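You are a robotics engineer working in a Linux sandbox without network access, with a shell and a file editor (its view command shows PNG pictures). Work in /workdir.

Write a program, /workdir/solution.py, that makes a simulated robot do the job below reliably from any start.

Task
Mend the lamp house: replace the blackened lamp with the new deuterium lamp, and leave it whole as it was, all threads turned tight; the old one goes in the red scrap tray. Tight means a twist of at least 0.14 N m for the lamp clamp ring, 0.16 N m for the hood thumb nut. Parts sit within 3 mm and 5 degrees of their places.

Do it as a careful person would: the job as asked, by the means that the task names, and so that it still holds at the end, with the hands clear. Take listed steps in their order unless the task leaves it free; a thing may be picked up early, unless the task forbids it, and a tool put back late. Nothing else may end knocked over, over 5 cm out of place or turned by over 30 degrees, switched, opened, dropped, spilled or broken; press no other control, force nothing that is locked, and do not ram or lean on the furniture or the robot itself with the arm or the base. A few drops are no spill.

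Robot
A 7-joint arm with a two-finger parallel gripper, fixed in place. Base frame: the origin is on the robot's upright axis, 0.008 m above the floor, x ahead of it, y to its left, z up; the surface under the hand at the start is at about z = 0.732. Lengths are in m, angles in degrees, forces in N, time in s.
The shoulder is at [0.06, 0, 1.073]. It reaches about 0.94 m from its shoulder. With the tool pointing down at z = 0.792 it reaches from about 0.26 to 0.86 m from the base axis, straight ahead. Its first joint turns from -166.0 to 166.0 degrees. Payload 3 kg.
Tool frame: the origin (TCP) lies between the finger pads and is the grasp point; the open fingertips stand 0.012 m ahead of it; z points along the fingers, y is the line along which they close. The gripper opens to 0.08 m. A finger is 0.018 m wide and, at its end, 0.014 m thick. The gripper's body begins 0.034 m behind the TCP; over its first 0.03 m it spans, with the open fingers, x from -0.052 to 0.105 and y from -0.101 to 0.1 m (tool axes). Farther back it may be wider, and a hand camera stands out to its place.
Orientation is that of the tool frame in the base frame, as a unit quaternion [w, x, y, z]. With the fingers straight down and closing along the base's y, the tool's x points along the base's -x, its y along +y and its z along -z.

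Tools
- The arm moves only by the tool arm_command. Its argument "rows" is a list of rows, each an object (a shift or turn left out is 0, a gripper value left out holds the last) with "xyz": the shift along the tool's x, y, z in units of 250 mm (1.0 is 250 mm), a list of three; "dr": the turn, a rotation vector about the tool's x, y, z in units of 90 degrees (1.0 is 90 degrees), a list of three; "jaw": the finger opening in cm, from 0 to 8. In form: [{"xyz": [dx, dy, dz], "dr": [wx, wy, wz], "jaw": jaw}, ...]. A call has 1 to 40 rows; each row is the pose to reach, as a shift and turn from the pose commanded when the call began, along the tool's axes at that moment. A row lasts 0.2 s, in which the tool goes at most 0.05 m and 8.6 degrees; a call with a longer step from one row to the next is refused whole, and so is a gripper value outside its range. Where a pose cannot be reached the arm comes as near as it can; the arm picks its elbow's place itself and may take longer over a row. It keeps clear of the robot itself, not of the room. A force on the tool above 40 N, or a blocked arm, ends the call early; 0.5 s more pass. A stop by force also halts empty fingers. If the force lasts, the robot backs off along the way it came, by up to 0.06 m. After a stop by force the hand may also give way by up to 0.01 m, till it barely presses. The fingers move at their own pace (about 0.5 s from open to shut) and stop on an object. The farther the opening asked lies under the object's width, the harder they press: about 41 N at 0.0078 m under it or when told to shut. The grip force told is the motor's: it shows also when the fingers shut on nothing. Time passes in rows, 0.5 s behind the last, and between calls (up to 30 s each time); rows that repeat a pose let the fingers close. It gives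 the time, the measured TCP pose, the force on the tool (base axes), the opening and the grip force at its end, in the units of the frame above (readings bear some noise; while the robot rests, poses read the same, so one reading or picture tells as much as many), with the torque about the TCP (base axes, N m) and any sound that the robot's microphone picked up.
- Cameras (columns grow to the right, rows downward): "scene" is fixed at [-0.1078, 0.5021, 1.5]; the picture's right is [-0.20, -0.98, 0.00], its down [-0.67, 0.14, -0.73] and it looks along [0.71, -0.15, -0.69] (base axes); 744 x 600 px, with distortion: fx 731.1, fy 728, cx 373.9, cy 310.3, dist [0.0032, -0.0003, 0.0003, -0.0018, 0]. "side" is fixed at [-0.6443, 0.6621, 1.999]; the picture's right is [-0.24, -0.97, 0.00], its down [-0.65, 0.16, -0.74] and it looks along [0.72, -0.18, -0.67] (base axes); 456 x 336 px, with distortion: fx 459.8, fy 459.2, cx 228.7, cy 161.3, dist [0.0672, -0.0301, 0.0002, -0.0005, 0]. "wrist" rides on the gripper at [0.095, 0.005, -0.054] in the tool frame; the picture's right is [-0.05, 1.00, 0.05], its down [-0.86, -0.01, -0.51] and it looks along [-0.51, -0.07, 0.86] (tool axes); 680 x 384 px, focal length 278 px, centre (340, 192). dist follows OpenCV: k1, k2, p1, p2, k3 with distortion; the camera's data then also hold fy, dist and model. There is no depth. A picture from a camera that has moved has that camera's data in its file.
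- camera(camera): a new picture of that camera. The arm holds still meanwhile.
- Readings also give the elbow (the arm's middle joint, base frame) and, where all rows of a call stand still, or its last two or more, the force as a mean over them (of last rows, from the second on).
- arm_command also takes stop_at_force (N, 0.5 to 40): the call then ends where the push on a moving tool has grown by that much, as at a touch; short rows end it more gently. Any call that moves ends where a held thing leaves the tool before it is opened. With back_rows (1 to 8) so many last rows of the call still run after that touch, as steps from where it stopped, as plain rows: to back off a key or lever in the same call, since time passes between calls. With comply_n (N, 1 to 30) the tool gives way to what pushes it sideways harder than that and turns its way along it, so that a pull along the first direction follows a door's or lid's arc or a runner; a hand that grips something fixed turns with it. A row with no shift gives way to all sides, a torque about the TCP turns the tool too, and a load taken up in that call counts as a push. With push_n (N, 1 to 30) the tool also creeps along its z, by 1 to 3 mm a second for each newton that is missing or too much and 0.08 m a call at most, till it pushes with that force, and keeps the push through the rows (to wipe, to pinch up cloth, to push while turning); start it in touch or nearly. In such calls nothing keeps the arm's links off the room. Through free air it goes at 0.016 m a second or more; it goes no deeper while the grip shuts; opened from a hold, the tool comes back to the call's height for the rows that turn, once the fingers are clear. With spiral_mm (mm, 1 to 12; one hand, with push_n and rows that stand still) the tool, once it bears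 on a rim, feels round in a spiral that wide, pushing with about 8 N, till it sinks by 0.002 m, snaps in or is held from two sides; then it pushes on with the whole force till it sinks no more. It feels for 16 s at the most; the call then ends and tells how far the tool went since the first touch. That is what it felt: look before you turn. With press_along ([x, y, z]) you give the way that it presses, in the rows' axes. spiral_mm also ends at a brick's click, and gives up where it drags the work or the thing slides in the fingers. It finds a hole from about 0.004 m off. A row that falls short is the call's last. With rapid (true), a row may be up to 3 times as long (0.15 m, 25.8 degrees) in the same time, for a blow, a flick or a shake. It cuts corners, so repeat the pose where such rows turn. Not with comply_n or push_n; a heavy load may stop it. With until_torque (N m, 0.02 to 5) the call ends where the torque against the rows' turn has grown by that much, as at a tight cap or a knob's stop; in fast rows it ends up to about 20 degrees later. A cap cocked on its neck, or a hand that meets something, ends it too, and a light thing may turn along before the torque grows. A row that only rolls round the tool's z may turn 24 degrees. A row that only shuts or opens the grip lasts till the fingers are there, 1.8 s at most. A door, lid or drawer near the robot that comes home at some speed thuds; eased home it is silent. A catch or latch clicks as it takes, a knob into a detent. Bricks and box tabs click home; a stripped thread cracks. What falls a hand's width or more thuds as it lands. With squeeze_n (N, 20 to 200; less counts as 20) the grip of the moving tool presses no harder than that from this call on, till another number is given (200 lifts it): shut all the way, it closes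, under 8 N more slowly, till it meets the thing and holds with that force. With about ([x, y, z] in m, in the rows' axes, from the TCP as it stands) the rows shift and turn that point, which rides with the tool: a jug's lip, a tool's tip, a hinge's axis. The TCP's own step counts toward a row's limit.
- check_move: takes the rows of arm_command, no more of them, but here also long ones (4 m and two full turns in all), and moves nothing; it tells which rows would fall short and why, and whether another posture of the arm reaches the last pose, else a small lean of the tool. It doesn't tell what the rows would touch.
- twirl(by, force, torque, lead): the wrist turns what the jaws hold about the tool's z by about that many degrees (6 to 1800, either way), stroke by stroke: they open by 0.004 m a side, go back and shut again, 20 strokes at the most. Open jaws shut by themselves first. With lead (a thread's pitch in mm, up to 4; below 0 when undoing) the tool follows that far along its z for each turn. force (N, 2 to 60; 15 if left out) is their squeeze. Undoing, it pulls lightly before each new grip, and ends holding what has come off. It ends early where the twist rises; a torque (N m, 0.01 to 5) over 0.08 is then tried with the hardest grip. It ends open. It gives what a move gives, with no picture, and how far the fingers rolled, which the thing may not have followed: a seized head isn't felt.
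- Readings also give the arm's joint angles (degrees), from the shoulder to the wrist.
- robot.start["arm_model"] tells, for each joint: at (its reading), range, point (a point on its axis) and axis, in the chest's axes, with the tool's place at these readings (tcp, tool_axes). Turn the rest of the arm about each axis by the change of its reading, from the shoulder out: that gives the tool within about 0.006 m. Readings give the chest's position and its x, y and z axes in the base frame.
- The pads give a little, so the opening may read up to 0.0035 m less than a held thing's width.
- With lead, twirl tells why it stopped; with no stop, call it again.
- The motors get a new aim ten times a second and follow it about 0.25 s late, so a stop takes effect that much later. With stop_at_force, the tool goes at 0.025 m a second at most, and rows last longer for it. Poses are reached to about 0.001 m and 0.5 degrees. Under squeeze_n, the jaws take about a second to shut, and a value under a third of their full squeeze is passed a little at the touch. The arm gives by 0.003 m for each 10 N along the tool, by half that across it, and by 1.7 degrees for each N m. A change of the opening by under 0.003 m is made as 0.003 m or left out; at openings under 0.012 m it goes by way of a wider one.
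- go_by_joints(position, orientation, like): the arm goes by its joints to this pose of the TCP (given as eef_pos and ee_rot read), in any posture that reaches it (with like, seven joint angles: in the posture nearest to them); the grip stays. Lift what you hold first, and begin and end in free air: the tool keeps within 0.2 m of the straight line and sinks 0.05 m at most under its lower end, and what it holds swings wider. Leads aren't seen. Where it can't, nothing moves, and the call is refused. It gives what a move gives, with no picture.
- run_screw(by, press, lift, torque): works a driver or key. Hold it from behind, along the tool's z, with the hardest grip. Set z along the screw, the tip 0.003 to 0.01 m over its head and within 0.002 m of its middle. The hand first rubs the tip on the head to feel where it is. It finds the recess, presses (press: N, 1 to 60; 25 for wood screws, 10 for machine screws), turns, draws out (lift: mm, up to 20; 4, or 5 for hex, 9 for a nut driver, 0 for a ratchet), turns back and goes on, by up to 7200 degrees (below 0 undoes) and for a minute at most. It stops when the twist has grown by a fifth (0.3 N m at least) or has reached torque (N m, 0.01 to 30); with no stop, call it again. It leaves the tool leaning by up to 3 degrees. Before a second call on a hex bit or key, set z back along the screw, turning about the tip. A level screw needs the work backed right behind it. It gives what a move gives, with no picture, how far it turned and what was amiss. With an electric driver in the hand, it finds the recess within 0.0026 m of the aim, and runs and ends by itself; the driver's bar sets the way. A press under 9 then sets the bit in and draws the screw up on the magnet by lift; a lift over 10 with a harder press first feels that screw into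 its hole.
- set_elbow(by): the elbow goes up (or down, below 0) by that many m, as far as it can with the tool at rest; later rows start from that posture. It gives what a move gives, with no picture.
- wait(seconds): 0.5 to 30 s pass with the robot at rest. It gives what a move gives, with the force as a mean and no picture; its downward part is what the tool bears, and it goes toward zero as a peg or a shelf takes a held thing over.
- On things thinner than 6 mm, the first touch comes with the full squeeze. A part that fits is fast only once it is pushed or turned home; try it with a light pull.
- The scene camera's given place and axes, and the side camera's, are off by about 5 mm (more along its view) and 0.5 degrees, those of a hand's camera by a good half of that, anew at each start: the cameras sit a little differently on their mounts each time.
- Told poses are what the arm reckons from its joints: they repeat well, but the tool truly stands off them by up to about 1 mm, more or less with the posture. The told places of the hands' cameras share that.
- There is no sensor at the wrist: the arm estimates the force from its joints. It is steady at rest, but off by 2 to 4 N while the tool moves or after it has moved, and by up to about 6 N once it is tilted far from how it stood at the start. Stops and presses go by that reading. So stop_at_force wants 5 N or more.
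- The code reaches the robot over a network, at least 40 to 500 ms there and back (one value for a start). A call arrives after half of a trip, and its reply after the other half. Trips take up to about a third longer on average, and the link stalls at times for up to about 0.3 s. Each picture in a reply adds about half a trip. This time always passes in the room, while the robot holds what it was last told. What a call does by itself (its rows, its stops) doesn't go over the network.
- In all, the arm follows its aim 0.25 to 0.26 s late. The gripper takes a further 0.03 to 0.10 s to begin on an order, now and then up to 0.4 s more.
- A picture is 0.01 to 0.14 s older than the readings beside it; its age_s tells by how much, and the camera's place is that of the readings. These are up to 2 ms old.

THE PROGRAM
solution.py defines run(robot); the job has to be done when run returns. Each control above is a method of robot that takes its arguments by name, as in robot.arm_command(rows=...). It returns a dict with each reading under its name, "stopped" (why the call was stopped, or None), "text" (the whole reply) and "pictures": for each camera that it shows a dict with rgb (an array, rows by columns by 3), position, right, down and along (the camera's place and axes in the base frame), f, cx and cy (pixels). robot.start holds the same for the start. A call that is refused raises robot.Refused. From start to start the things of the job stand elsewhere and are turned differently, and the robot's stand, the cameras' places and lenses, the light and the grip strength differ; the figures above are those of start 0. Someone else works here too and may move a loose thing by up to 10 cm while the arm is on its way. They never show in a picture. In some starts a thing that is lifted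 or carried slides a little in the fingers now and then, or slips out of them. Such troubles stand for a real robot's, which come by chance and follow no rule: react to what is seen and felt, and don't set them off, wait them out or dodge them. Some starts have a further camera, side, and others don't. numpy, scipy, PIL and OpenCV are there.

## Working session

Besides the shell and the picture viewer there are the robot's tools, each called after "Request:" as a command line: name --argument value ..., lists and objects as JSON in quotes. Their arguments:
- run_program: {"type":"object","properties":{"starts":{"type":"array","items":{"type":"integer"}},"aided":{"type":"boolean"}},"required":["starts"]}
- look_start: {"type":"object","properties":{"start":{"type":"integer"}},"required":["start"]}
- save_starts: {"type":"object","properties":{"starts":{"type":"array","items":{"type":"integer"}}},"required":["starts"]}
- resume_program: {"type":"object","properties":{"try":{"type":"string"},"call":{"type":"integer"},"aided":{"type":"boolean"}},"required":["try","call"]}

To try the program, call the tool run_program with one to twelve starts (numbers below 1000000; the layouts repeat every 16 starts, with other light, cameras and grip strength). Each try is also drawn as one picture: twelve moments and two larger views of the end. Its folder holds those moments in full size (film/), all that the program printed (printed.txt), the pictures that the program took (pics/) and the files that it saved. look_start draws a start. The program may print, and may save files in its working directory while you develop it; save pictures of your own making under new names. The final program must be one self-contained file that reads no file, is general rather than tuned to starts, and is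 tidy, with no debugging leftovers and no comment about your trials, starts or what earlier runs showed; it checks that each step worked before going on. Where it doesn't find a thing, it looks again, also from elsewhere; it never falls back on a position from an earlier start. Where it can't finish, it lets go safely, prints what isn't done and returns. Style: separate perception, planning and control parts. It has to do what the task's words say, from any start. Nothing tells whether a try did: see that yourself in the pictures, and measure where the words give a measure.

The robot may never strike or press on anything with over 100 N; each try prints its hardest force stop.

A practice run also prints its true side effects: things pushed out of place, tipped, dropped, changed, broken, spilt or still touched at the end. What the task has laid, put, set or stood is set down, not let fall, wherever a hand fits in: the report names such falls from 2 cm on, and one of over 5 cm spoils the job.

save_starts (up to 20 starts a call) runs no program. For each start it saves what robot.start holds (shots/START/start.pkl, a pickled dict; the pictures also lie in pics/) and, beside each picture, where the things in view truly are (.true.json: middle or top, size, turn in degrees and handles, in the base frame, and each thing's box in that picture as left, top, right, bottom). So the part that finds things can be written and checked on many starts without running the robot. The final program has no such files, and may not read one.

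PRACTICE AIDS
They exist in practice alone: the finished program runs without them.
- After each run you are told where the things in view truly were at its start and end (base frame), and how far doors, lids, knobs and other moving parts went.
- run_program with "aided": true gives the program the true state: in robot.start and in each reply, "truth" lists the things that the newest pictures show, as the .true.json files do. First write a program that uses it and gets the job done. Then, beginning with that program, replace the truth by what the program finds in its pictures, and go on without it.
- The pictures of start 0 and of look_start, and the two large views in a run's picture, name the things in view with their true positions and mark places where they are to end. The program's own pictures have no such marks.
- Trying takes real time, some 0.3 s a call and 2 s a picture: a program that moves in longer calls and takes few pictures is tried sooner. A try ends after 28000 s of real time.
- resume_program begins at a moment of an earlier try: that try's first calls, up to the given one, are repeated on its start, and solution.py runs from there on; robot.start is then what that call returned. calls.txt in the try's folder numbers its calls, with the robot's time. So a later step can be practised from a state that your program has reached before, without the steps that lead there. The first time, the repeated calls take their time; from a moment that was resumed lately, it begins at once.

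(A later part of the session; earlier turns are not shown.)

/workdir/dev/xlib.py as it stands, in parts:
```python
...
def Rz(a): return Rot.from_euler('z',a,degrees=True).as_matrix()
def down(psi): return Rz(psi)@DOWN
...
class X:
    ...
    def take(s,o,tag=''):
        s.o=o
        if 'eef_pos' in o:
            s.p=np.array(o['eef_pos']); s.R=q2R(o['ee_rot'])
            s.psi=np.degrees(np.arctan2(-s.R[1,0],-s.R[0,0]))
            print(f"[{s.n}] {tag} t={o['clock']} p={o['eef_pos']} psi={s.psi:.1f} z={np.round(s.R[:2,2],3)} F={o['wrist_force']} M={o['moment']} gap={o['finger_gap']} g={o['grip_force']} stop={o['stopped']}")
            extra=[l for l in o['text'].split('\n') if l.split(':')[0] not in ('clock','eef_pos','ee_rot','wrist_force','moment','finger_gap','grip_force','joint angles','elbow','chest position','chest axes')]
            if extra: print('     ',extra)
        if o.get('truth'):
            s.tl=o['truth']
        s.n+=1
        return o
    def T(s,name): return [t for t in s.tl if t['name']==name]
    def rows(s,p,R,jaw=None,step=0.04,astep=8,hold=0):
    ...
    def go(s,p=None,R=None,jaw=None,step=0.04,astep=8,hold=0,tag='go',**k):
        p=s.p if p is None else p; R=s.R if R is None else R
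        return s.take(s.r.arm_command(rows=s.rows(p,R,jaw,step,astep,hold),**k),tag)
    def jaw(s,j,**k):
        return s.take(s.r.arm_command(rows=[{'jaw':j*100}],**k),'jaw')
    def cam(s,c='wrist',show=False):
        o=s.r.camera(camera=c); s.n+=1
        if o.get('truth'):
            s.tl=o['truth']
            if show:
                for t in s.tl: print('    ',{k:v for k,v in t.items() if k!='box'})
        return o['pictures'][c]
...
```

View /workdir/runs/003_start0/film.png

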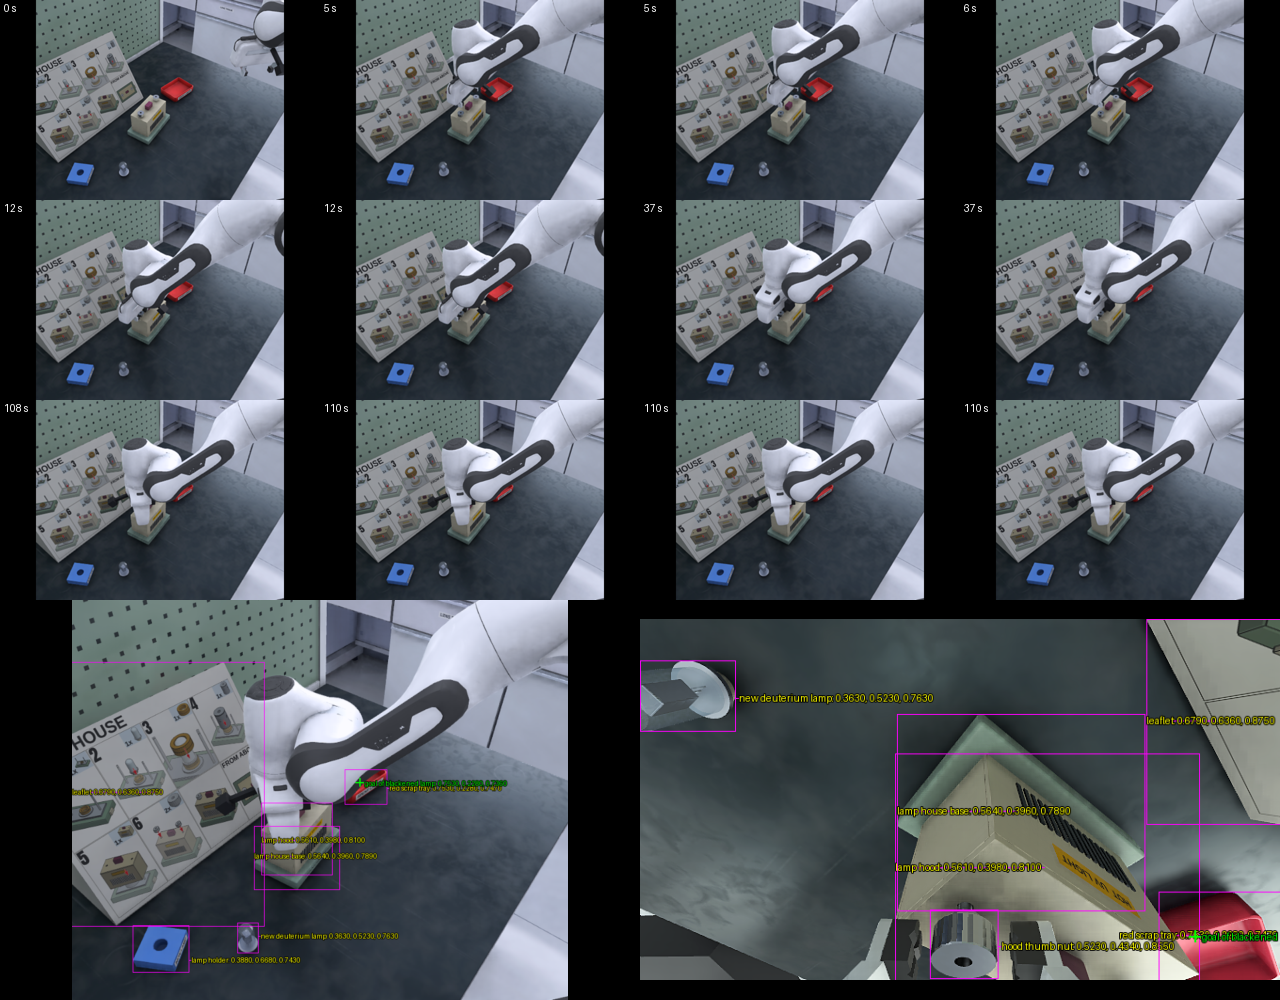

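```bash
cd /workdir && cat > dev/mont.py <<'EOF'
import sys
from PIL import Image, ImageDraw
# usage: mont.py out cols scale files...
out,cols,scale=sys.argv[1],int(sys.argv[2]),float(sys.argv[3]); fs=sys.argv[4:]
ims=[]
for f in fs:
    crop=None
    if ':' in f: f,c=f.split(':'); crop=tuple(map(int,c.split(',')))
    im=Image.open(f).convert('RGB')
    if crop: im=im.crop(crop)
    im=im.resize((int(im.width*scale),int(im.height*scale)),Image.LANCZOS)
    ImageDraw.Draw(im).text((3,3),'/'.join(f.split('/')[-3:]).replace('pics/',''),fill=(255,255,0))
    ims.append(im)
w=max(i.width for i in ims); h=max(i.height for i in ims)
W=Image.new('RGB',(w*cols,h*((len(ims)+cols-1)//cols)))
for k,i in enumerate(ims): W.paste(i,((k%cols)*w,(k//cols)*h))
W.save(out)
EOF
cd runs/003_start0/pics; python3 /workdir/dev/mont.py /tmp/a.png 2 1 002_wrist.png 005_wrist.png 008_wrist.png 010_wrist.png; ls -la --time-style=full-iso .. | head; cd /workdir; python3 -c "
import pickle,numpy as np,os
from scipy.spatial.transform import Rotation as Rot
for s in sorted(map(int,os.listdir('shots'))):
    d=pickle.load(open(f'shots/{s}/start.pkl','rb')); w=d['pictures']['wrist']; q=d['ee_rot']; R=Rot.from_quat(q[1:]+q[:1]).as_matrix()
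    print(s,np.round(R.T@(w['position']-d['eef_pos']),4),np.round(R.T@w['along'],2),np.round(R.T@w['right'],2),w['f'],w['cx'],w['cy'],w.get('dist'))
" | head -24
```

```text
total 1056
drwxr-xr-x 4 agent agent    4096 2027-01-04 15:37:34.958514022 +0000 .
drwxr-xr-x 3 agent agent    4096 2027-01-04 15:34:38.870505604 +0000 ..
-rw-r--r-- 1 agent agent     243 1970-01-01 00:00:00.000000000 +0000 calls.txt
drwxr-xr-x 2 agent agent    4096 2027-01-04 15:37:34.954514022 +0000 film
-rw-r--r-- 1 agent agent 1044687 1970-01-01 00:00:00.000000000 +0000 film.png
drwxr-xr-x 2 agent agent    4096 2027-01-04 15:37:23.405172803 +0000 pics
-rw-r--r-- 1 agent agent    7535 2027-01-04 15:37:22.406513422 +0000 printed.txt
-rw-r--r-- 1 agent agent    3023 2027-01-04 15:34:38.878430179 +0000 solution.py
0 [ 0.0936  0.0051 -0.0549] [-0.51 -0.07  0.86] [-0.05  1.    0.05] 277.5 340.0 192.0 None
1 [ 0.0848 -0.0019 -0.0526] [-0.57  0.02  0.82] [0.07 1.   0.03] 263.3 340.0 192.0 None
2 [ 0.0929  0.001  -0.0534] [-0.6  -0.05  0.8 ] [0.   1.   0.07] 239.7 340.0 192.0 None
3 [ 0.0895 -0.0008 -0.0537] [-0.54 -0.06  0.84] [0.02 1.   0.09] 275.9 340.0 192.0 None
4 [ 0.0833  0.0041 -0.0523] [-0.55 -0.05  0.83] [-0.02  1.    0.05] 293.5 340.0 192.0 None
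5 [ 0.0905 -0.0046 -0.0549] [-0.57  0.04  0.82] [-0.06  0.99 -0.1 ] 273.4 340.0 192.0 None
6 [ 0.0884 -0.0012 -0.0504] [-0.5   0.02  0.87] [-0.03  1.   -0.04] 257.5 340.0 192.0 None
7 [ 0.0892  0.0014 -0.0531] [-0.57  0.02  0.82] [0.08 1.   0.04] 254.1 340.0 192.0 None
8 [ 0.0856  0.0004 -0.0503] [-0.6  -0.05  0.8 ] [0.03 1.   0.08] 256.0 340.0 192.0 None
9 [ 0.0867  0.0033 -0.0494] [-0.56  0.    0.83] [-0.  1. -0.] 262.9 340.0 192.0 None
10 [ 0.0826  0.0043 -0.0485] [-0.57 -0.01  0.82] [-0.03  1.   -0.01] 283.3 340.0 192.0 None
11 [ 0.0873 -0.0026 -0.0495] [-0.49  0.06  0.87] [ 0.05  1.   -0.04] 235.6 340.0 192.0 None
12 [ 0.0899 -0.006  -0.0511] [-0.53 -0.03  0.85] [-0.08  1.   -0.02] 275.1 340.0 192.0 None
13 [ 0.0885 -0.0012 -0.0509] [-0.57 -0.06  0.82] [-0.05  1.    0.04] 249.3 340.0 192.0 None
14 [ 0.0902 -0.0009 -0.0541] [-0.58 -0.06  0.81] [0.01 1.   0.08] 252.6 340.0 192.0 None
15 [ 0.0854  0.0011 -0.0506] [-0.56  0.06  0.83] [ 0.01  1.   -0.07] 270.8 340.0 192.0 None
16 [ 0.0907 -0.004  -0.0512] [-0.62 -0.02  0.78] [-0.08  1.   -0.05] 262.3 340.0 192.0 None
17 [ 0.0905 -0.003  -0.0534] [-0.49  0.02  0.87] [-0.06  1.   -0.06] 290.5 340.0 192.0 None
18 [ 0.0914  0.0002 -0.0541] [-0.56  0.04  0.83] [-0.05  1.   -0.08] 241.4 340.0 192.0 None
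19 [ 0.0841  0.0043 -0.0533] [-0.61 -0.04  0.79] [-0.09  1.   -0.02] 290.7 340.0 192.0 None
20 [ 0.0849 -0.0038 -0.0545] [-0.52  0.    0.86] [ 0.  1. -0.] 293.6 340.0 192.0 None
21 [ 0.0938 -0.0043 -0.0538] [-0.52  0.05  0.85] [ 0.05  1.   -0.03] 296.7 340.0 192.0 None
22 [ 0.0846 -0.0002 -0.0522] [-0.49  0.02  0.87] [-0.04  1.   -0.04] 274.3 340.0 192.0 None
23 [ 0.0933 -0.0019 -0.0525] [-0.55  0.06  0.84] [ 0.05  1.   -0.03] 247.1 340.0 192.0 None
```

View /tmp/a.png

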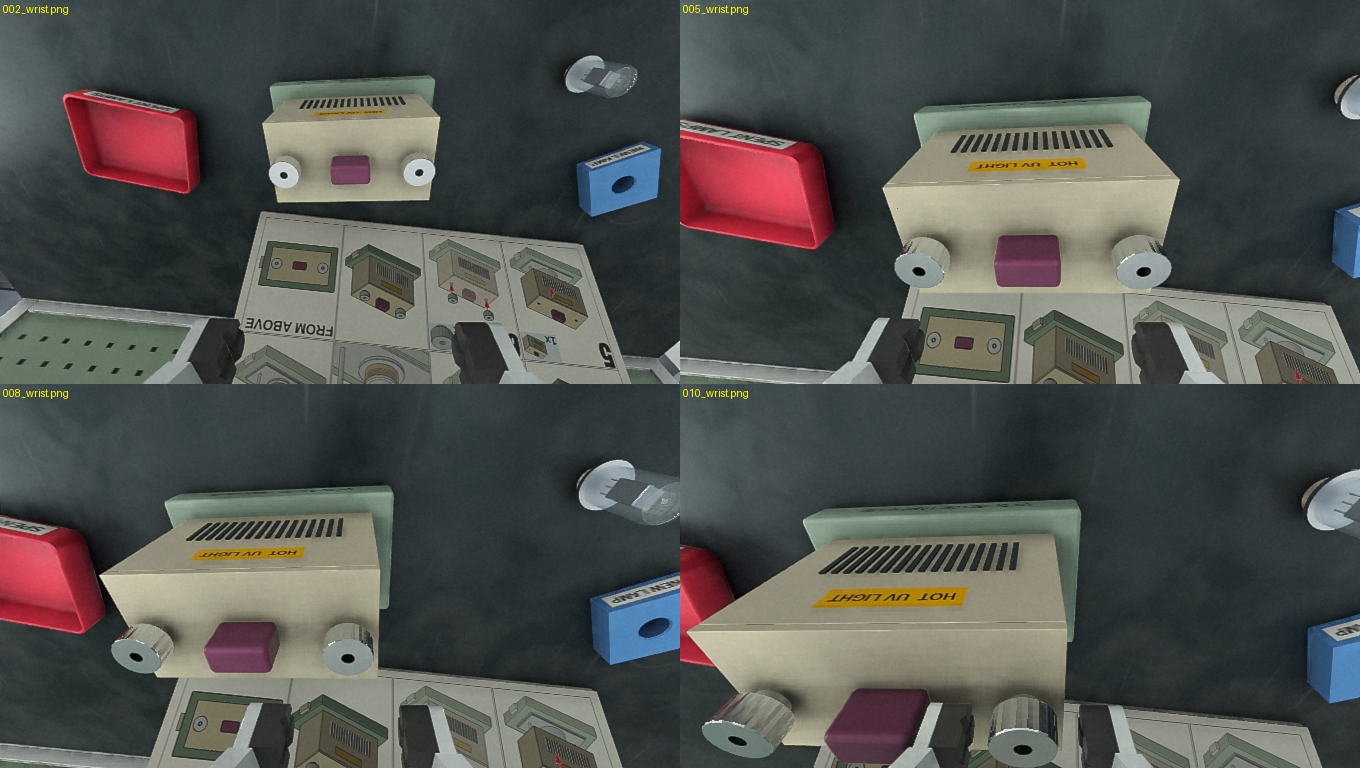

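```bash
cd /workdir && sed -i "s/'chest position','chest axes')/'chest position','chest axes','mean force',\"joints allow a turn about the tool's z of\")/" dev/xlib.py && cat >> dev/xlib.py <<'EOF'
    def roll(s,a,jaw=None,step=24,dz=0,pre=None,**k):
        n=int(np.ceil(abs(a)/step)); rows=[{'jaw':pre*100}] if pre is not None else []
        rows+=[{'dr':[0,0,a*i/n/90],'xyz':[0,0,dz*i/n/0.25]} for i in range(1,n+1)]
        if jaw is not None: rows+= [dict(rows[-1]),dict(rows[-1],jaw=jaw*100)]
        o=s.take(s.r.arm_command(rows=rows,**k),'roll %s'%a); print('       q',o['joint angles']); return o
    def shift(s,dz,**k):
        return s.take(s.r.arm_command(rows=[{'xyz':[0,0,dz/0.25]}]*3,**k),'shift %s'%dz)
    def show(s,name,c='wrist'):
        s.cam(c)
        for t in s.tl:
            if name in t['name']: print('    ',{k:v for k,v in t.items() if k!='box'})
EOF
cat > dev/e2.py <<'EOF'
def run(robot):
    x=X(robot)
    h=x.T('lamp hood')[0]; c=np.array(h['centre']); yaw=h['yaw']; nuts=[np.array(n['centre']) for n in x.T('hood thumb nut')]
    psi=yaw+90; u=Rz(yaw)[:,0]; v=Rz(yaw)[:,1]; zt=0.732
    for k,n in enumerate(nuts):
        x.go([n[0],n[1],0.90],down(psi-60),jaw=0.04)
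        x.go([n[0],n[1],n[2]+0.006],down(psi-60))
        for i in range(9):
            x.roll(-216,pre=0,squeeze_n=20)
            z0=x.p[2]; f0=x.o['wrist_force'][2]
            x.shift(-0.0025)
            if i in (0,3): x.show('nut')
            if x.p[2]-z0>0.0018 and x.o['wrist_force'][2]>-3:
                break
            x.shift(0.0019)
            x.roll(216,pre=0.034)
        x.show('nut')
        x.go(x.p+[0,0,0.03],stop_at_force=8)
        x.show('nut')
        p=c-v*0.14+u*(0.06*k); 
        x.go([p[0],p[1],0.90],down(psi)); x.go([p[0],p[1],zt+0.025],down(psi)); x.go([p[0],p[1],zt+0.005],down(psi),stop_at_force=5,step=0.002)
        x.jaw(0.04); x.show('nut'); x.go([p[0],p[1],0.90],down(psi))
    x.go([c[0],c[1],0.90],down(psi+90),jaw=0.04); x.cam()
    x.go([c[0],c[1],0.856],down(psi+90),stop_at_force=6); x.jaw(0,squeeze_n=200); x.cam()
    x.go([c[0],c[1],0.87],stop_at_force=15); x.show('hood')
    x.go([c[0],c[1],0.97],stop_at_force=15); x.cam(show=True); x.cam('scene')
    p=c-v*0.13+u*0.19
    x.go([p[0],p[1],0.97]); x.go([p[0],p[1],0.84]); x.go([p[0],p[1],0.82],stop_at_force=5,step=0.002); x.jaw(0.05); x.go([p[0],p[1],0.93])
    x.go([c[0],c[1],0.93],down(psi+90),jaw=0.08); x.cam(); x.go([c[0],c[1],0.87],down(psi)); x.cam(show=True); x.cam('scene')
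EOF
cat dev/xlib.py dev/e2.py > solution.py
```

```text
(no output)
```

Request:
run_program --starts '[0]' --aided true

```text
start 0: the program ran to its end; ended at 257 s after 116 calls; force stops 0; side effects: lh base was pushed out of place; picture: runs/004_start0/film.png
truly, at the start (base frame, m): new deuterium lamp middle [0.363, 0.523, 0.763], turned -155.0 degrees; lamp hood middle [0.561, 0.398, 0.81], turned -44.0 degrees; hood thumb nut middle [0.523, 0.434, 0.851], turned 19.0 degrees; hood thumb nut middle [0.599, 0.362, 0.85], turned 131.0 degrees; red scrap tray top [0.753, 0.228, 0.736], turned -58.0 degrees
truly, at the end (base frame, m): new deuterium lamp middle [0.363, 0.523, 0.763], turned -155.0 degrees; lamp hood middle [0.609, 0.176, 0.819], turned -45.0 degrees; hood thumb nut middle [0.463, 0.298, 0.74], turned 10.0 degrees; hood thumb nut middle [0.646, 0.138, 0.856], turned -72.0 degrees; red scrap tray top [0.753, 0.228, 0.736], turned -58.0 degrees; lamp house base middle [0.612, 0.173, 0.789], turned -45.0 degrees; leaflet middle [0.679, 0.636, 0.875], turned -52.0 degrees; red scrap tray middle [0.753, 0.228, 0.747], turned -58.0 degrees; lamp holder middle [0.388, 0.668, 0.743], turned -20.0 degrees
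1.9, -28.0] M=[0.1, -0.17, 0.03] gap=0.0173 g=41.4 stop=None
[108] go t=243.3 p=[0.6103, 0.1742, 0.8554] psi=135.1 z=[ 0.012 -0.007] F=[-7.8, -0.4, 5.9] M=[-0.32, 0.06, -0.3] gap=0.0173 g=40.5 stop=None
[109] go t=244.8 p=[0.6112, 0.1744, 0.8644] psi=135.1 z=[ 0.011 -0.005] F=[-4.7, -0.8, -4.4] M=[-0.2, -0.08, -0.14] gap=0.0173 g=41.0 stop=stopped in row 3: the force on the tool changed by as much as was asked; the commanded pose now lies on the row's line, as far along as the tool got
      ["stopped in row 3: the force on the tool changed by as much as was asked; the commanded pose now lies on the row's line, as far along as the tool got"]
[110] jaw t=247.1 p=[0.6113, 0.1742, 0.8654] psi=135.2 z=[ 0.011 -0.005] F=[0.4, 1.1, -1.4] M=[-0.05, -0.06, 0.16] gap=0.0504 g=0.0 stop=None
[111] go t=248.6 p=[0.6051, 0.1721, 0.9196] psi=135.9 z=[0.005 0.002] F=[0.0, 0.2, -2.2] M=[0.04, -0.08, 0.01] gap=0.0504 g=0.0 stop=None
[112] go t=250.9 p=[0.5609, 0.3976, 0.9293] psi=136.0 z=[ 0.002 -0.005] F=[0.3, 0.0, -1.0] M=[0.1, -0.07, 0.08] gap=0.0799 g=0.0 stop=None
[114] go t=255.1 p=[0.5609, 0.3985, 0.8706] psi=46.2 z=[-0.007  0.006] F=[-0.1, 0.8, -1.9] M=[0.05, -0.04, 0.05] gap=0.0799 g=0.1 stop=None
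     {'name': 'new deuterium lamp', 'centre': [0.363, 0.523, 0.763], 'size': [0.034, 0.034, 0.063], 'yaw': -155.0, 'tilt': 0, 'foot_top_z': [0.732, 0.795]}
     {'name': 'lamp hood', 'centre': [0.609, 0.176, 0.819], 'size': [0.136, 0.074, 0.105], 'yaw': -45.0, 'tilt': 3, 'foot_top_z': [0.763, 0.875]}
     {'name': 'hood thumb nut', 'centre': [0.463, 0.298, 0.74], 'size': [0.024, 0.023, 0.017], 'yaw': 10.0, 'tilt': 0, 'foot_top_z': [0.732, 0.748]}
     {'name': 'hood thumb nut', 'centre': [0.646, 0.138, 0.856], 'size': [0.024, 0.023, 0.017], 'yaw': -72.0, 'tilt': 0, 'foot_top_z': [0.847, 0.864]}
     {'name': 'red scrap tray', 'top': [0.753, 0.228, 0.736], 'size': [0.12, 0.09], 'yaw': -58.0}
     {'name': 'lamp house base', 'centre': [0.612, 0.173, 0.789], 'size': [0.174, 0.101, 0.115], 'yaw': -45.0, 'tilt': 0, 'foot_top_z': [0.732, 0.847]}
     {'name': 'leaflet', 'centre': [0.679, 0.636, 0.875], 'size': [0.454, 0.208, 0.287], 'yaw': -52.0, 'tilt': 0, 'foot_top_z': [0.732, 1.019]}
     {'name': 'red scrap tray', 'centre': [0.753, 0.228, 0.747], 'size': [0.13, 0.1, 0.03], 'yaw': -58.0, 'tilt': 0, 'foot_top_z': [0.732, 0.761]}
     {'name': 'lamp holder', 'centre': [0.388, 0.668, 0.743], 'size': [0.068, 0.068, 0.023], 'yaw': -20.0, 'tilt': 0, 'foot_top_z': [0.732, 0.755]}
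```

```bash
cd /workdir; sed -e 's/ stop=None//; s/z=\[[^]]*\] //' runs/004_start0/printed.txt | grep -v "^       q" | cut -c1-170 | sed -n '1,18p;28,62p;85,112p'; grep "^       q" runs/004_start0/printed.txt | sed -n '1,3p;15,16p'
```

```text
[0] start t=0.0 p=[0.4504, 0.0609, 1.0448] psi=-0.0 F=[0.0, -0.1, 0.0] M=[0.03, 0.01, 0.0] gap=0.0799 g=0.0
[1] go t=3.1 p=[0.5236, 0.4343, 0.8998] psi=-14.3 F=[-1.1, -0.4, 0.2] M=[0.0, -0.17, 0.11] gap=0.0401 g=0.0
[2] go t=4.5 p=[0.5226, 0.4343, 0.8575] psi=-13.6 F=[-0.1, 0.2, -0.3] M=[-0.02, -0.07, 0.13] gap=0.0401 g=0.1
[3] roll -216 t=8.1 p=[0.5231, 0.4342, 0.8582] psi=-157.6 F=[2.5, -0.6, 0.1] M=[0.01, -0.09, -0.01] gap=0.0228 g=20.3
[4] shift -0.0025 t=9.7 p=[0.5231, 0.4342, 0.8582] psi=-157.6 F=[3.9, 0.6, -3.5] M=[0.05, -0.1, -0.01] gap=0.0228 g=19.6
     {'name': 'hood thumb nut', 'centre': [0.523, 0.434, 0.852], 'size': [0.024, 0.023, 0.017], 'yaw': -122.0, 'tilt': 0, 'foot_top_z': [0.843, 0.86]}
     {'name': 'hood thumb nut', 'centre': [0.599, 0.362, 0.85], 'size': [0.024, 0.023, 0.017], 'yaw': 132.0, 'tilt': 0, 'foot_top_z': [0.842, 0.859]}
[6] shift 0.0019 t=12.1 p=[0.5231, 0.4342, 0.8582] psi=-157.6 F=[0.5, -0.4, -1.1] M=[0.05, -0.11, -0.04] gap=0.0228 g=19.5
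[7] roll 216 t=15.1 p=[0.5227, 0.4343, 0.858] psi=-14.4 F=[-0.3, -0.1, -0.5] M=[-0.04, -0.18, 0.07] gap=0.0338 g=0.1
[8] roll -216 t=18.7 p=[0.5228, 0.4341, 0.8584] psi=-157.6 F=[-0.3, -0.7, 0.6] M=[0.09, -0.07, -0.04] gap=0.0228 g=20.3
[9] shift -0.0025 t=20.4 p=[0.5228, 0.4341, 0.8585] psi=-157.9 F=[0.6, 0.2, -7.0] M=[0.09, -0.1, -0.01] gap=0.0228 g=20.0
[10] shift 0.0019 t=22.0 p=[0.5228, 0.4341, 0.8585] psi=-157.9 F=[0.0, -0.7, -1.6] M=[0.08, -0.04, -0.02] gap=0.0228 g=20.4
[11] roll 216 t=25.3 p=[0.5223, 0.4339, 0.859] psi=-14.3 F=[-0.2, 0.7, -1.0] M=[-0.1, -0.1, 0.05] gap=0.0338 g=0.0
[12] roll -216 t=28.9 p=[0.5228, 0.4339, 0.8592] psi=-157.7 F=[-0.2, -0.7, 2.5] M=[0.12, -0.02, 0.11] gap=0.0228 g=20.6
[13] shift -0.0025 t=30.5 p=[0.5228, 0.4339, 0.8593] psi=-157.9 F=[0.5, 0.3, -5.8] M=[0.11, -0.07, 0.11] gap=0.0228 g=20.2
[14] shift 0.0019 t=32.2 p=[0.5228, 0.4339, 0.8592] psi=-157.9 F=[0.1, -0.7, -0.4] M=[0.13, -0.03, 0.1] gap=0.0228 g=20.8
[15] roll 216 t=35.5 p=[0.5227, 0.4343, 0.8592] psi=-14.0 F=[0.4, 1.0, -1.1] M=[-0.06, -0.07, 0.05] gap=0.0338 g=0.0
[16] roll -216 t=39.0 p=[0.5232, 0.4342, 0.8596] psi=-157.5 F=[3.1, 0.6, 1.1] M=[0.02, 0.1, -0.05] gap=0.0228 g=20.3
[25] roll -216 t=60.0 p=[0.523, 0.4341, 0.861] psi=-157.5 F=[-0.5, 0.0, 1.2] M=[-0.03, 0.02, 0.03] gap=0.0228 g=19.9
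[26] shift -0.0025 t=61.7 p=[0.523, 0.4341, 0.861] psi=-157.7 F=[0.4, 0.3, -6.4] M=[-0.01, 0.0, 0.04] gap=0.0228 g=20.8
[27] shift 0.0019 t=63.4 p=[0.523, 0.4341, 0.861] psi=-157.7 F=[-0.1, -1.0, -1.2] M=[0.01, 0.04, 0.03] gap=0.0228 g=20.5
[28] roll 216 t=66.7 p=[0.5227, 0.4343, 0.861] psi=-14.3 F=[0.0, -1.0, -1.1] M=[0.12, -0.15, 0.13] gap=0.0338 g=0.0
[29] roll -216 t=70.2 p=[0.523, 0.4341, 0.8615] psi=-157.5 F=[-1.3, 0.6, 1.8] M=[0.04, -0.15, -0.06] gap=0.0228 g=20.8
[30] shift -0.0025 t=71.8 p=[0.5229, 0.4342, 0.8616] psi=-157.6 F=[-1.0, 1.3, -6.2] M=[0.05, -0.24, -0.02] gap=0.0228 g=20.7
[31] shift 0.0019 t=73.3 p=[0.5229, 0.4342, 0.8616] psi=-157.7 F=[-1.5, 0.4, -0.5] M=[0.02, -0.21, 0.01] gap=0.0228 g=20.2
[32] roll 216 t=76.6 p=[0.5222, 0.4337, 0.862] psi=-14.0 F=[0.2, 0.1, -0.8] M=[0.07, -0.13, 0.09] gap=0.0338 g=0.1
[33] roll -216 t=80.0 p=[0.5232, 0.434, 0.8623] psi=-157.6 F=[0.1, 1.5, 1.1] M=[-0.01, -0.06, 0.16] gap=0.0228 g=20.5
[34] shift -0.0025 t=81.6 p=[0.5232, 0.434, 0.8623] psi=-157.6 F=[0.1, 1.0, -4.0] M=[0.01, -0.08, 0.15] gap=0.0228 g=20.6
[35] shift 0.0019 t=83.2 p=[0.5232, 0.434, 0.8623] psi=-157.6 F=[0.0, 0.5, -1.4] M=[0.0, -0.06, 0.18] gap=0.0228 g=20.4
[36] roll 216 t=86.2 p=[0.5228, 0.4337, 0.8624] psi=-14.4 F=[-0.2, -0.5, -1.3] M=[0.07, -0.1, 0.08] gap=0.0338 g=0.0
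[37] roll -216 t=89.8 p=[0.5228, 0.434, 0.8626] psi=-157.7 F=[-0.4, 0.6, 1.7] M=[-0.05, -0.02, 0.02] gap=0.0228 g=20.6
[38] shift -0.0025 t=91.5 p=[0.5226, 0.434, 0.8646] psi=-157.9 F=[0.2, 1.1, -2.4] M=[-0.08, -0.07, -0.01] gap=0.0228 g=20.6
     {'name': 'hood thumb nut', 'centre': [0.523, 0.434, 0.858], 'size': [0.024, 0.023, 0.017], 'yaw': 166.0, 'tilt': 1, 'foot_top_z': [0.85, 0.867]}
     {'name': 'hood thumb nut', 'centre': [0.599, 0.362, 0.85], 'size': [0.024, 0.023, 0.017], 'yaw': 132.0, 'tilt': 0, 'foot_top_z': [0.842, 0.859]}
[40] go t=94.5 p=[0.5221, 0.4342, 0.8943] psi=-157.9 F=[-0.7, 0.7, -3.2] M=[-0.06, -0.16, -0.06] gap=0.0228 g=20.3
     {'name': 'hood thumb nut', 'centre': [0.522, 0.434, 0.888], 'size': [0.024, 0.023, 0.017], 'yaw': 166.0, 'tilt': 1, 'foot_top_z': [0.879, 0.896]}
     {'name': 'hood thumb nut', 'centre': [0.599, 0.362, 0.85], 'size': [0.024, 0.023, 0.017], 'yaw': 132.0, 'tilt': 0, 'foot_top_z': [0.842, 0.859]}
[42] go t=100.3 p=[0.4641, 0.2971, 0.8997] psi=46.3 F=[1.0, 0.5, -1.5] M=[-0.07, 0.05, 0.05] gap=0.0228 g=20.6
[43] go t=102.3 p=[0.4642, 0.2973, 0.7573] psi=45.9 F=[0.1, 0.4, -1.0] M=[-0.05, -0.13, 0.09] gap=0.0228 g=20.8
[44] go t=104.8 p=[0.4635, 0.2982, 0.7466] psi=45.9 F=[-0.4, 0.5, 0.5] M=[-0.06, -0.11, 0.07] gap=0.0228 g=20.8 stop=stopped in row 8: the force on the tool changed by as
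      ["stopped in row 8: the force on the tool changed by as much as was asked; the commanded pose now lies on the row's line, as far along as the tool got"]
[45] jaw t=106.3 p=[0.4635, 0.2983, 0.7466] psi=45.9 F=[-0.2, 0.3, 0.0] M=[-0.03, -0.11, 0.07] gap=0.0398 g=0.1
     {'name': 'hood thumb nut', 'centre': [0.463, 0.298, 0.74], 'size': [0.024, 0.023, 0.017], 'yaw': 10.0, 'tilt': 0, 'foot_top_z': [0.732, 0.748]}
     {'name': 'hood thumb nut', 'centre': [0.599, 0.362, 0.85], 'size': [0.024, 0.023, 0.017], 'yaw': 132.0, 'tilt': 0, 'foot_top_z': [0.842, 0.859]}
[47] go t=109.0 p=[0.4644, 0.2968, 0.8998] psi=45.9 F=[-0.4, 0.0, -2.3] M=[-0.03, -0.1, 0.06] gap=0.0398 g=0.0
[48] go t=111.7 p=[0.5989, 0.3618, 0.8999] psi=-14.3 F=[-0.4, 0.8, -2.4] M=[-0.16, -0.04, 0.06] gap=0.0398 g=0.1
[49] go t=113.2 p=[0.5994, 0.3626, 0.8563] psi=-13.6 F=[-1.5, 0.2, -0.2] M=[0.04, -0.22, 0.11] gap=0.0398 g=0.1
[50] roll -216 t=117.1 p=[0.5983, 0.3616, 0.8573] psi=-157.4 F=[-6.0, -3.4, 1.5] M=[-0.03, -0.12, -0.04] gap=0.0228 g=20.7
[51] shift -0.0025 t=118.7 p=[0.5983, 0.3616, 0.8573] psi=-157.3 F=[-4.3, -2.2, -4.6] M=[0.03, -0.14, -0.03] gap=0.0228 g=20.1
     {'name': 'hood thumb nut', 'centre': [0.463, 0.298, 0.74], 'size': [0.024, 0.023, 0.017], 'yaw': 10.0, 'tilt': 0, 'foot_top_z': [0.732, 0.748]}
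     {'name': 'hood thumb nut', 'centre': [0.599, 0.362, 0.851], 'size': [0.024, 0.023, 0.017], 'yaw': -13.0, 'tilt': 0, 'foot_top_z': [0.843, 0.859]}
[53] shift 0.0019 t=121.0 p=[0.5983, 0.3616, 0.8574] psi=-157.3 F=[-5.4, -3.2, -0.4] M=[0.01, -0.1, -0.04] gap=0.0228 g=20.3
[54] roll 216 t=124.7 p=[0.6001, 0.3624, 0.8576] psi=-14.4 F=[0.7, 0.7, -0.9] M=[-0.01, 0.02, 0.03] gap=0.0338 g=0.1
[76] roll -216 t=181.3 p=[0.5988, 0.3617, 0.8609] psi=-157.3 F=[-4.3, -3.0, 1.1] M=[0.01, -0.02, 0.07] gap=0.0228 g=20.0
[77] shift -0.0025 t=183.0 p=[0.5988, 0.3617, 0.8609] psi=-157.3 F=[-3.2, -2.5, -2.7] M=[0.05, -0.05, 0.06] gap=0.0228 g=20.1
[78] shift 0.0019 t=184.7 p=[0.5988, 0.3617, 0.8609] psi=-157.3 F=[-3.9, -2.9, -0.9] M=[0.02, -0.04, 0.08] gap=0.0228 g=20.2
[79] roll 216 t=188.3 p=[0.6, 0.3621, 0.8612] psi=-14.3 F=[-1.0, 0.0, -2.0] M=[0.08, -0.18, 0.12] gap=0.0338 g=0.0
[80] roll -216 t=191.8 p=[0.5987, 0.3618, 0.8612] psi=-157.3 F=[-4.9, -2.8, 1.2] M=[0.0, -0.03, 0.07] gap=0.0228 g=19.6
[81] shift -0.0025 t=193.4 p=[0.5988, 0.3618, 0.8612] psi=-157.3 F=[-3.1, -2.4, -4.7] M=[0.05, -0.09, 0.08] gap=0.0228 g=20.4
[82] shift 0.0019 t=195.0 p=[0.5988, 0.3618, 0.8612] psi=-157.3 F=[-4.1, -3.4, -0.3] M=[0.02, -0.05, 0.06] gap=0.0228 g=20.5
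[83] roll 216 t=198.7 p=[0.5995, 0.3627, 0.8616] psi=-14.0 F=[0.3, 0.3, -1.2] M=[0.05, -0.09, 0.01] gap=0.0338 g=0.0
[84] roll -216 t=202.2 p=[0.5994, 0.362, 0.8621] psi=-157.2 F=[-1.6, -4.9, 0.1] M=[0.04, -0.06, 0.07] gap=0.0228 g=20.8
[85] shift -0.0025 t=203.8 p=[0.5994, 0.362, 0.8621] psi=-157.3 F=[-0.3, -2.8, -6.0] M=[0.06, -0.11, 0.09] gap=0.0228 g=20.6
[86] shift 0.0019 t=205.5 p=[0.5994, 0.362, 0.8621] psi=-157.2 F=[-1.2, -3.9, -1.5] M=[0.04, -0.02, 0.09] gap=0.0228 g=20.8
[87] roll 216 t=208.9 p=[0.5999, 0.3625, 0.8622] psi=-14.1 F=[-0.2, -0.9, -1.9] M=[0.12, -0.14, -0.05] gap=0.0338 g=0.0
     {'name': 'hood thumb nut', 'centre': [0.463, 0.298, 0.74], 'size': [0.024, 0.023, 0.017], 'yaw': 10.0, 'tilt': 0, 'foot_top_z': [0.732, 0.748]}
     {'name': 'hood thumb nut', 'centre': [0.599, 0.362, 0.856], 'size': [0.024, 0.023, 0.017], 'yaw': -85.0, 'tilt': 0, 'foot_top_z': [0.847, 0.864]}
[89] go t=211.9 p=[0.5992, 0.3625, 0.8918] psi=-13.7 F=[-1.2, 0.5, -2.8] M=[-0.03, -0.24, -0.04] gap=0.0338 g=0.1
     {'name': 'hood thumb nut', 'centre': [0.463, 0.298, 0.74], 'size': [0.024, 0.023, 0.017], 'yaw': 10.0, 'tilt': 0, 'foot_top_z': [0.732, 0.748]}
     {'name': 'hood thumb nut', 'centre': [0.599, 0.362, 0.856], 'size': [0.024, 0.023, 0.017], 'yaw': -85.0, 'tilt': 0, 'foot_top_z': [0.847, 0.864]}
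[91] go t=215.2 p=[0.5067, 0.2557, 0.8996] psi=46.1 F=[0.1, 1.2, -0.9] M=[-0.13, -0.01, 0.07] gap=0.0338 g=0.1
[92] go t=217.2 p=[0.5074, 0.2548, 0.7581] psi=45.8 F=[0.4, 0.7, -0.2] M=[0.01, -0.04, 0.07] gap=0.0338 g=0.1
[93] go t=220.2 p=[0.5069, 0.255, 0.7441] psi=45.8 F=[-1.3, -0.6, 2.5] M=[0.06, -0.03, 0.02] gap=0.0338 g=0.5 stop=stopped in row 10: the force on the tool changed by as 
      ["stopped in row 10: the force on the tool changed by as much as was asked; the commanded pose now lies on the row's line, as far along as the tool got"]
[94] jaw t=221.5 p=[0.5068, 0.255, 0.7441] psi=45.8 F=[-0.3, 0.3, -0.3] M=[0.0, -0.1, 0.01] gap=0.0398 g=0.0
     {'name': 'hood thumb nut', 'centre': [0.463, 0.298, 0.74], 'size': [0.024, 0.023, 0.017], 'yaw': 10.0, 'tilt': 0, 'foot_top_z': [0.732, 0.748]}
     {'name': 'hood thumb nut', 'centre': [0.599, 0.362, 0.856], 'size': [0.024, 0.023, 0.017], 'yaw': -85.0, 'tilt': 0, 'foot_top_z': [0.847, 0.864]}
[96] go t=224.1 p=[0.5065, 0.2553, 0.9003] psi=46.2 F=[0.6, 0.6, -2.6] M=[-0.13, -0.06, 0.05] gap=0.0398 g=0.0
[97] go t=227.5 p=[0.5609, 0.3985, 0.8999] psi=136.1 F=[0.4, -0.6, -0.8] M=[0.14, -0.07, 0.05] gap=0.0398 g=0.0
[99] go t=231.0 p=[0.5611, 0.3987, 0.8558] psi=135.8 F=[-1.3, 0.6, -0.3] M=[-0.12, -0.2, 0.08] gap=0.0398 g=0.0
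[100] jaw t=232.4 p=[0.561, 0.3985, 0.8558] psi=136.1 F=[-1.3, 0.0, 0.2] M=[-0.12, -0.16, 0.16] gap=0.0173 g=41.2
       q [-3.2, 46.2, 52.0, 105.6, -46.2, 51.8, -131.5]
       q [29.5, 31.7, 14.4, 108.4, -11.3, 40.8, 64.7]
       q [-3.4, 46.3, 52.3, 105.5, -46.4, 52.1, -131.3]
       q [-3.9, 46.4, 53.1, 105.4, -46.6, 52.9, -131.2]
       q [28.4, 31.4, 15.6, 108.4, -12.3, 41.4, 65.3]
```

```bash
cd /workdir && cat >> dev/xlib.py <<'EOF'
    def undo(s,A=312,lead=0.001,gap=0.034,sq=20,maxn=14):
        n=int(np.ceil(A/24)); z00=s.p[2]
        for i in range(maxn):
            rows=[]; a0=0; z=0
            def row(a,z,j=None):
                r={'dr':[0,0,a/90],'xyz':[0,0,z/0.25]}
                if j is not None: r['jaw']=j*100
                rows.append(r)
            if i>0:
                z=0.003-lead*A/360; row(0,z); row(0,z,gap)
                for k in range(1,n+1): row(A*k/n,z)
                a0=A; row(a0,z)
            row(a0,z,0)
            for k in range(1,n+1): row(a0-A*k/n,z)
            row(a0-A,z); z-=0.003+(lead*A/720 if i==0 else 0); row(a0-A,z)
            zp=s.p[2]
            s.take(s.r.arm_command(rows=rows,squeeze_n=sq),'stroke')
            print('        dz',round(s.p[2]-zp,4),'tot',round(s.p[2]-z00,4),s.o['joint angles'])
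            if s.p[2]-zp>lead*A/360+0.0012: return True
EOF
cat > dev/e3.py <<'EOF'
def run(robot):
    x=X(robot)
    h=x.T('lamp hood')[0]; c=np.array(h['centre']); yaw=h['yaw']; nuts=[np.array(n['centre']) for n in x.T('hood thumb nut')]
    psi=yaw+90; u=Rz(yaw)[:,0]; v=Rz(yaw)[:,1]; zt=0.732
    for k,n in enumerate(nuts):
        az=np.degrees(np.arctan2(n[1],n[0]-0.06))
        x.go([n[0],n[1],0.90],down(az-100),jaw=0.04,rapid=True,step=0.06,astep=20)
        x.go([n[0],n[1],n[2]+0.006],down(az-100))
        if not x.undo(): return
        x.show('nut')
        x.go(x.p+[0,0,0.03]); x.roll(168)
        p=c-v*0.14+u*(0.06*k); 
        x.go([p[0],p[1],0.90],down(psi)); x.go([p[0],p[1],zt+0.025],down(psi)); x.go([p[0],p[1],zt+0.005],down(psi),stop_at_force=5,step=0.002)
        x.jaw(0.04); x.go([p[0],p[1],0.90],down(psi))
    x.go([c[0],c[1],0.90],down(psi+90),jaw=0.04); x.cam()
    x.go([c[0],c[1],0.856],down(psi+90),stop_at_force=6); x.jaw(0,squeeze_n=200); x.cam()
    x.go([c[0],c[1],0.87],stop_at_force=15); x.show('hood')
    if x.o['stopped']: return
    x.go([c[0],c[1],0.97],stop_at_force=15); x.cam(show=True); x.cam('scene')
    p=c-v*0.13+u*0.19
    x.go([p[0],p[1],0.97]); x.go([p[0],p[1],0.84]); x.go([p[0],p[1],0.82],stop_at_force=5,step=0.002); x.jaw(0.05); x.go([p[0],p[1],0.93])
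    x.go([c[0],c[1],0.93],down(psi+90),jaw=0.08); x.cam(); x.go([c[0],c[1],0.87],down(psi)); x.cam(show=True); x.cam('scene')
EOF
cat dev/xlib.py dev/e3.py > solution.py
```

```text
(no output)
```

Request:
run_program --starts '[0]' --aided true

```text
start 0: the program ran to its end; ended at 174 s after 53 calls; force stops 0; side effects: none; picture: runs/005_start0/film.png
truly, at the start (base frame, m): new deuterium lamp middle [0.363, 0.523, 0.763], turned -155.0 degrees; lamp hood middle [0.561, 0.398, 0.81], turned -44.0 degrees; hood thumb nut middle [0.523, 0.434, 0.851], turned 19.0 degrees; hood thumb nut middle [0.599, 0.362, 0.85], turned 131.0 degrees; red scrap tray top [0.753, 0.228, 0.736], turned -58.0 degrees
truly, at the end (base frame, m): new deuterium lamp middle [0.363, 0.523, 0.763], turned -155.0 degrees; heat shield middle [0.561, 0.398, 0.798], turned -44.0 degrees; lamp hood middle [0.608, 0.173, 0.784], turned -44.0 degrees; lamp clamp ring middle [0.561, 0.398, 0.782], turned -44.0 degrees; hood thumb nut middle [0.464, 0.298, 0.74], turned -144.0 degrees; hood thumb nut middle [0.506, 0.256, 0.74], turned -98.0 degrees; blackened lamp middle [0.561, 0.398, 0.798], turned -44.0 degrees; red scrap tray top [0.753, 0.228, 0.736], turned -58.0 degrees; lamp house base middle [0.564, 0.396, 0.789], turned -44.0 degrees; leaflet middle [0.679, 0.636, 0.875], turned -52.0 degrees; red scrap tray middle [0.753, 0.228, 0.747], turned -58.0 degrees; lamp holder middle [0.388, 0.668, 0.743], turned -20.0 degrees
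row's line, as far along as the tool got
      ["stopped in row 7: the force on the tool changed by as much as was asked; the commanded pose now lies on the row's line, as far along as the tool got"]
[47] jaw t=164.7 p=[0.6081, 0.1723, 0.8309] psi=135.7 z=[ 0.007 -0.003] F=[-0.4, 0.2, -0.4] M=[0.02, -0.14, 0.07] gap=0.0504 g=0.0 stop=None
[48] go t=166.3 p=[0.6064, 0.1725, 0.9303] psi=135.7 z=[ 0.007 -0.003] F=[0.4, 0.5, -1.4] M=[-0.07, -0.04, 0.03] gap=0.0504 g=0.1 stop=None
[49] go t=168.5 p=[0.5611, 0.3983, 0.9293] psi=136.0 z=[ 0.002 -0.005] F=[0.0, -1.0, -0.9] M=[0.13, -0.12, 0.08] gap=0.0799 g=0.1 stop=None
[51] go t=172.6 p=[0.5607, 0.3978, 0.8698] psi=46.1 z=[-0.004  0.005] F=[0.1, 0.4, -0.5] M=[0.01, -0.02, 0.15] gap=0.0799 g=0.1 stop=None
     {'name': 'new deuterium lamp', 'centre': [0.363, 0.523, 0.763], 'size': [0.034, 0.034, 0.063], 'yaw': -155.0, 'tilt': 0, 'foot_top_z': [0.732, 0.795]}
     {'name': 'heat shield', 'centre': [0.561, 0.398, 0.798], 'size': [0.055, 0.055, 0.07], 'yaw': -44.0, 'tilt': 0, 'foot_top_z': [0.763, 0.833]}
     {'name': 'lamp hood', 'centre': [0.608, 0.173, 0.784], 'size': [0.136, 0.074, 0.105], 'yaw': -44.0, 'tilt': 0, 'foot_top_z': [0.732, 0.837]}
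     {'name': 'lamp clamp ring', 'centre': [0.561, 0.398, 0.782], 'size': [0.046, 0.046, 0.018], 'yaw': -44.0, 'tilt': 0, 'foot_top_z': [0.773, 0.791]}
     {'name': 'hood thumb nut', 'centre': [0.464, 0.298, 0.74], 'size': [0.024, 0.023, 0.017], 'yaw': -144.0, 'tilt': 0, 'foot_top_z': [0.732, 0.748]}
     {'name': 'hood thumb nut', 'centre': [0.506, 0.256, 0.74], 'size': [0.024, 0.023, 0.017], 'yaw': -98.0, 'tilt': 0, 'foot_top_z': [0.732, 0.748]}
     {'name': 'blackened lamp', 'centre': [0.561, 0.398, 0.798], 'size': [0.034, 0.034, 0.063], 'yaw': -44.0, 'tilt': 0, 'foot_top_z': [0.767, 0.83]}
     {'name': 'red scrap tray', 'top': [0.753, 0.228, 0.736], 'size': [0.12, 0.09], 'yaw': -58.0}
     {'name': 'lamp house base', 'centre': [0.564, 0.396, 0.789], 'size': [0.174, 0.101, 0.115], 'yaw': -44.0, 'tilt': 0, 'foot_top_z': [0.732, 0.847]}
     {'name': 'leaflet', 'centre': [0.679, 0.636, 0.875], 'size': [0.454, 0.208, 0.287], 'yaw': -52.0, 'tilt': 0, 'foot_top_z': [0.732, 1.019]}
     {'name': 'red scrap tray', 'centre': [0.753, 0.228, 0.747], 'size': [0.13, 0.1, 0.03], 'yaw': -58.0, 'tilt': 0, 'foot_top_z': [0.732, 0.761]}
     {'name': 'lamp holder', 'centre': [0.388, 0.668, 0.743], 'size': [0.068, 0.068, 0.023], 'yaw': -20.0, 'tilt': 0, 'foot_top_z': [0.732, 0.755]}
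```

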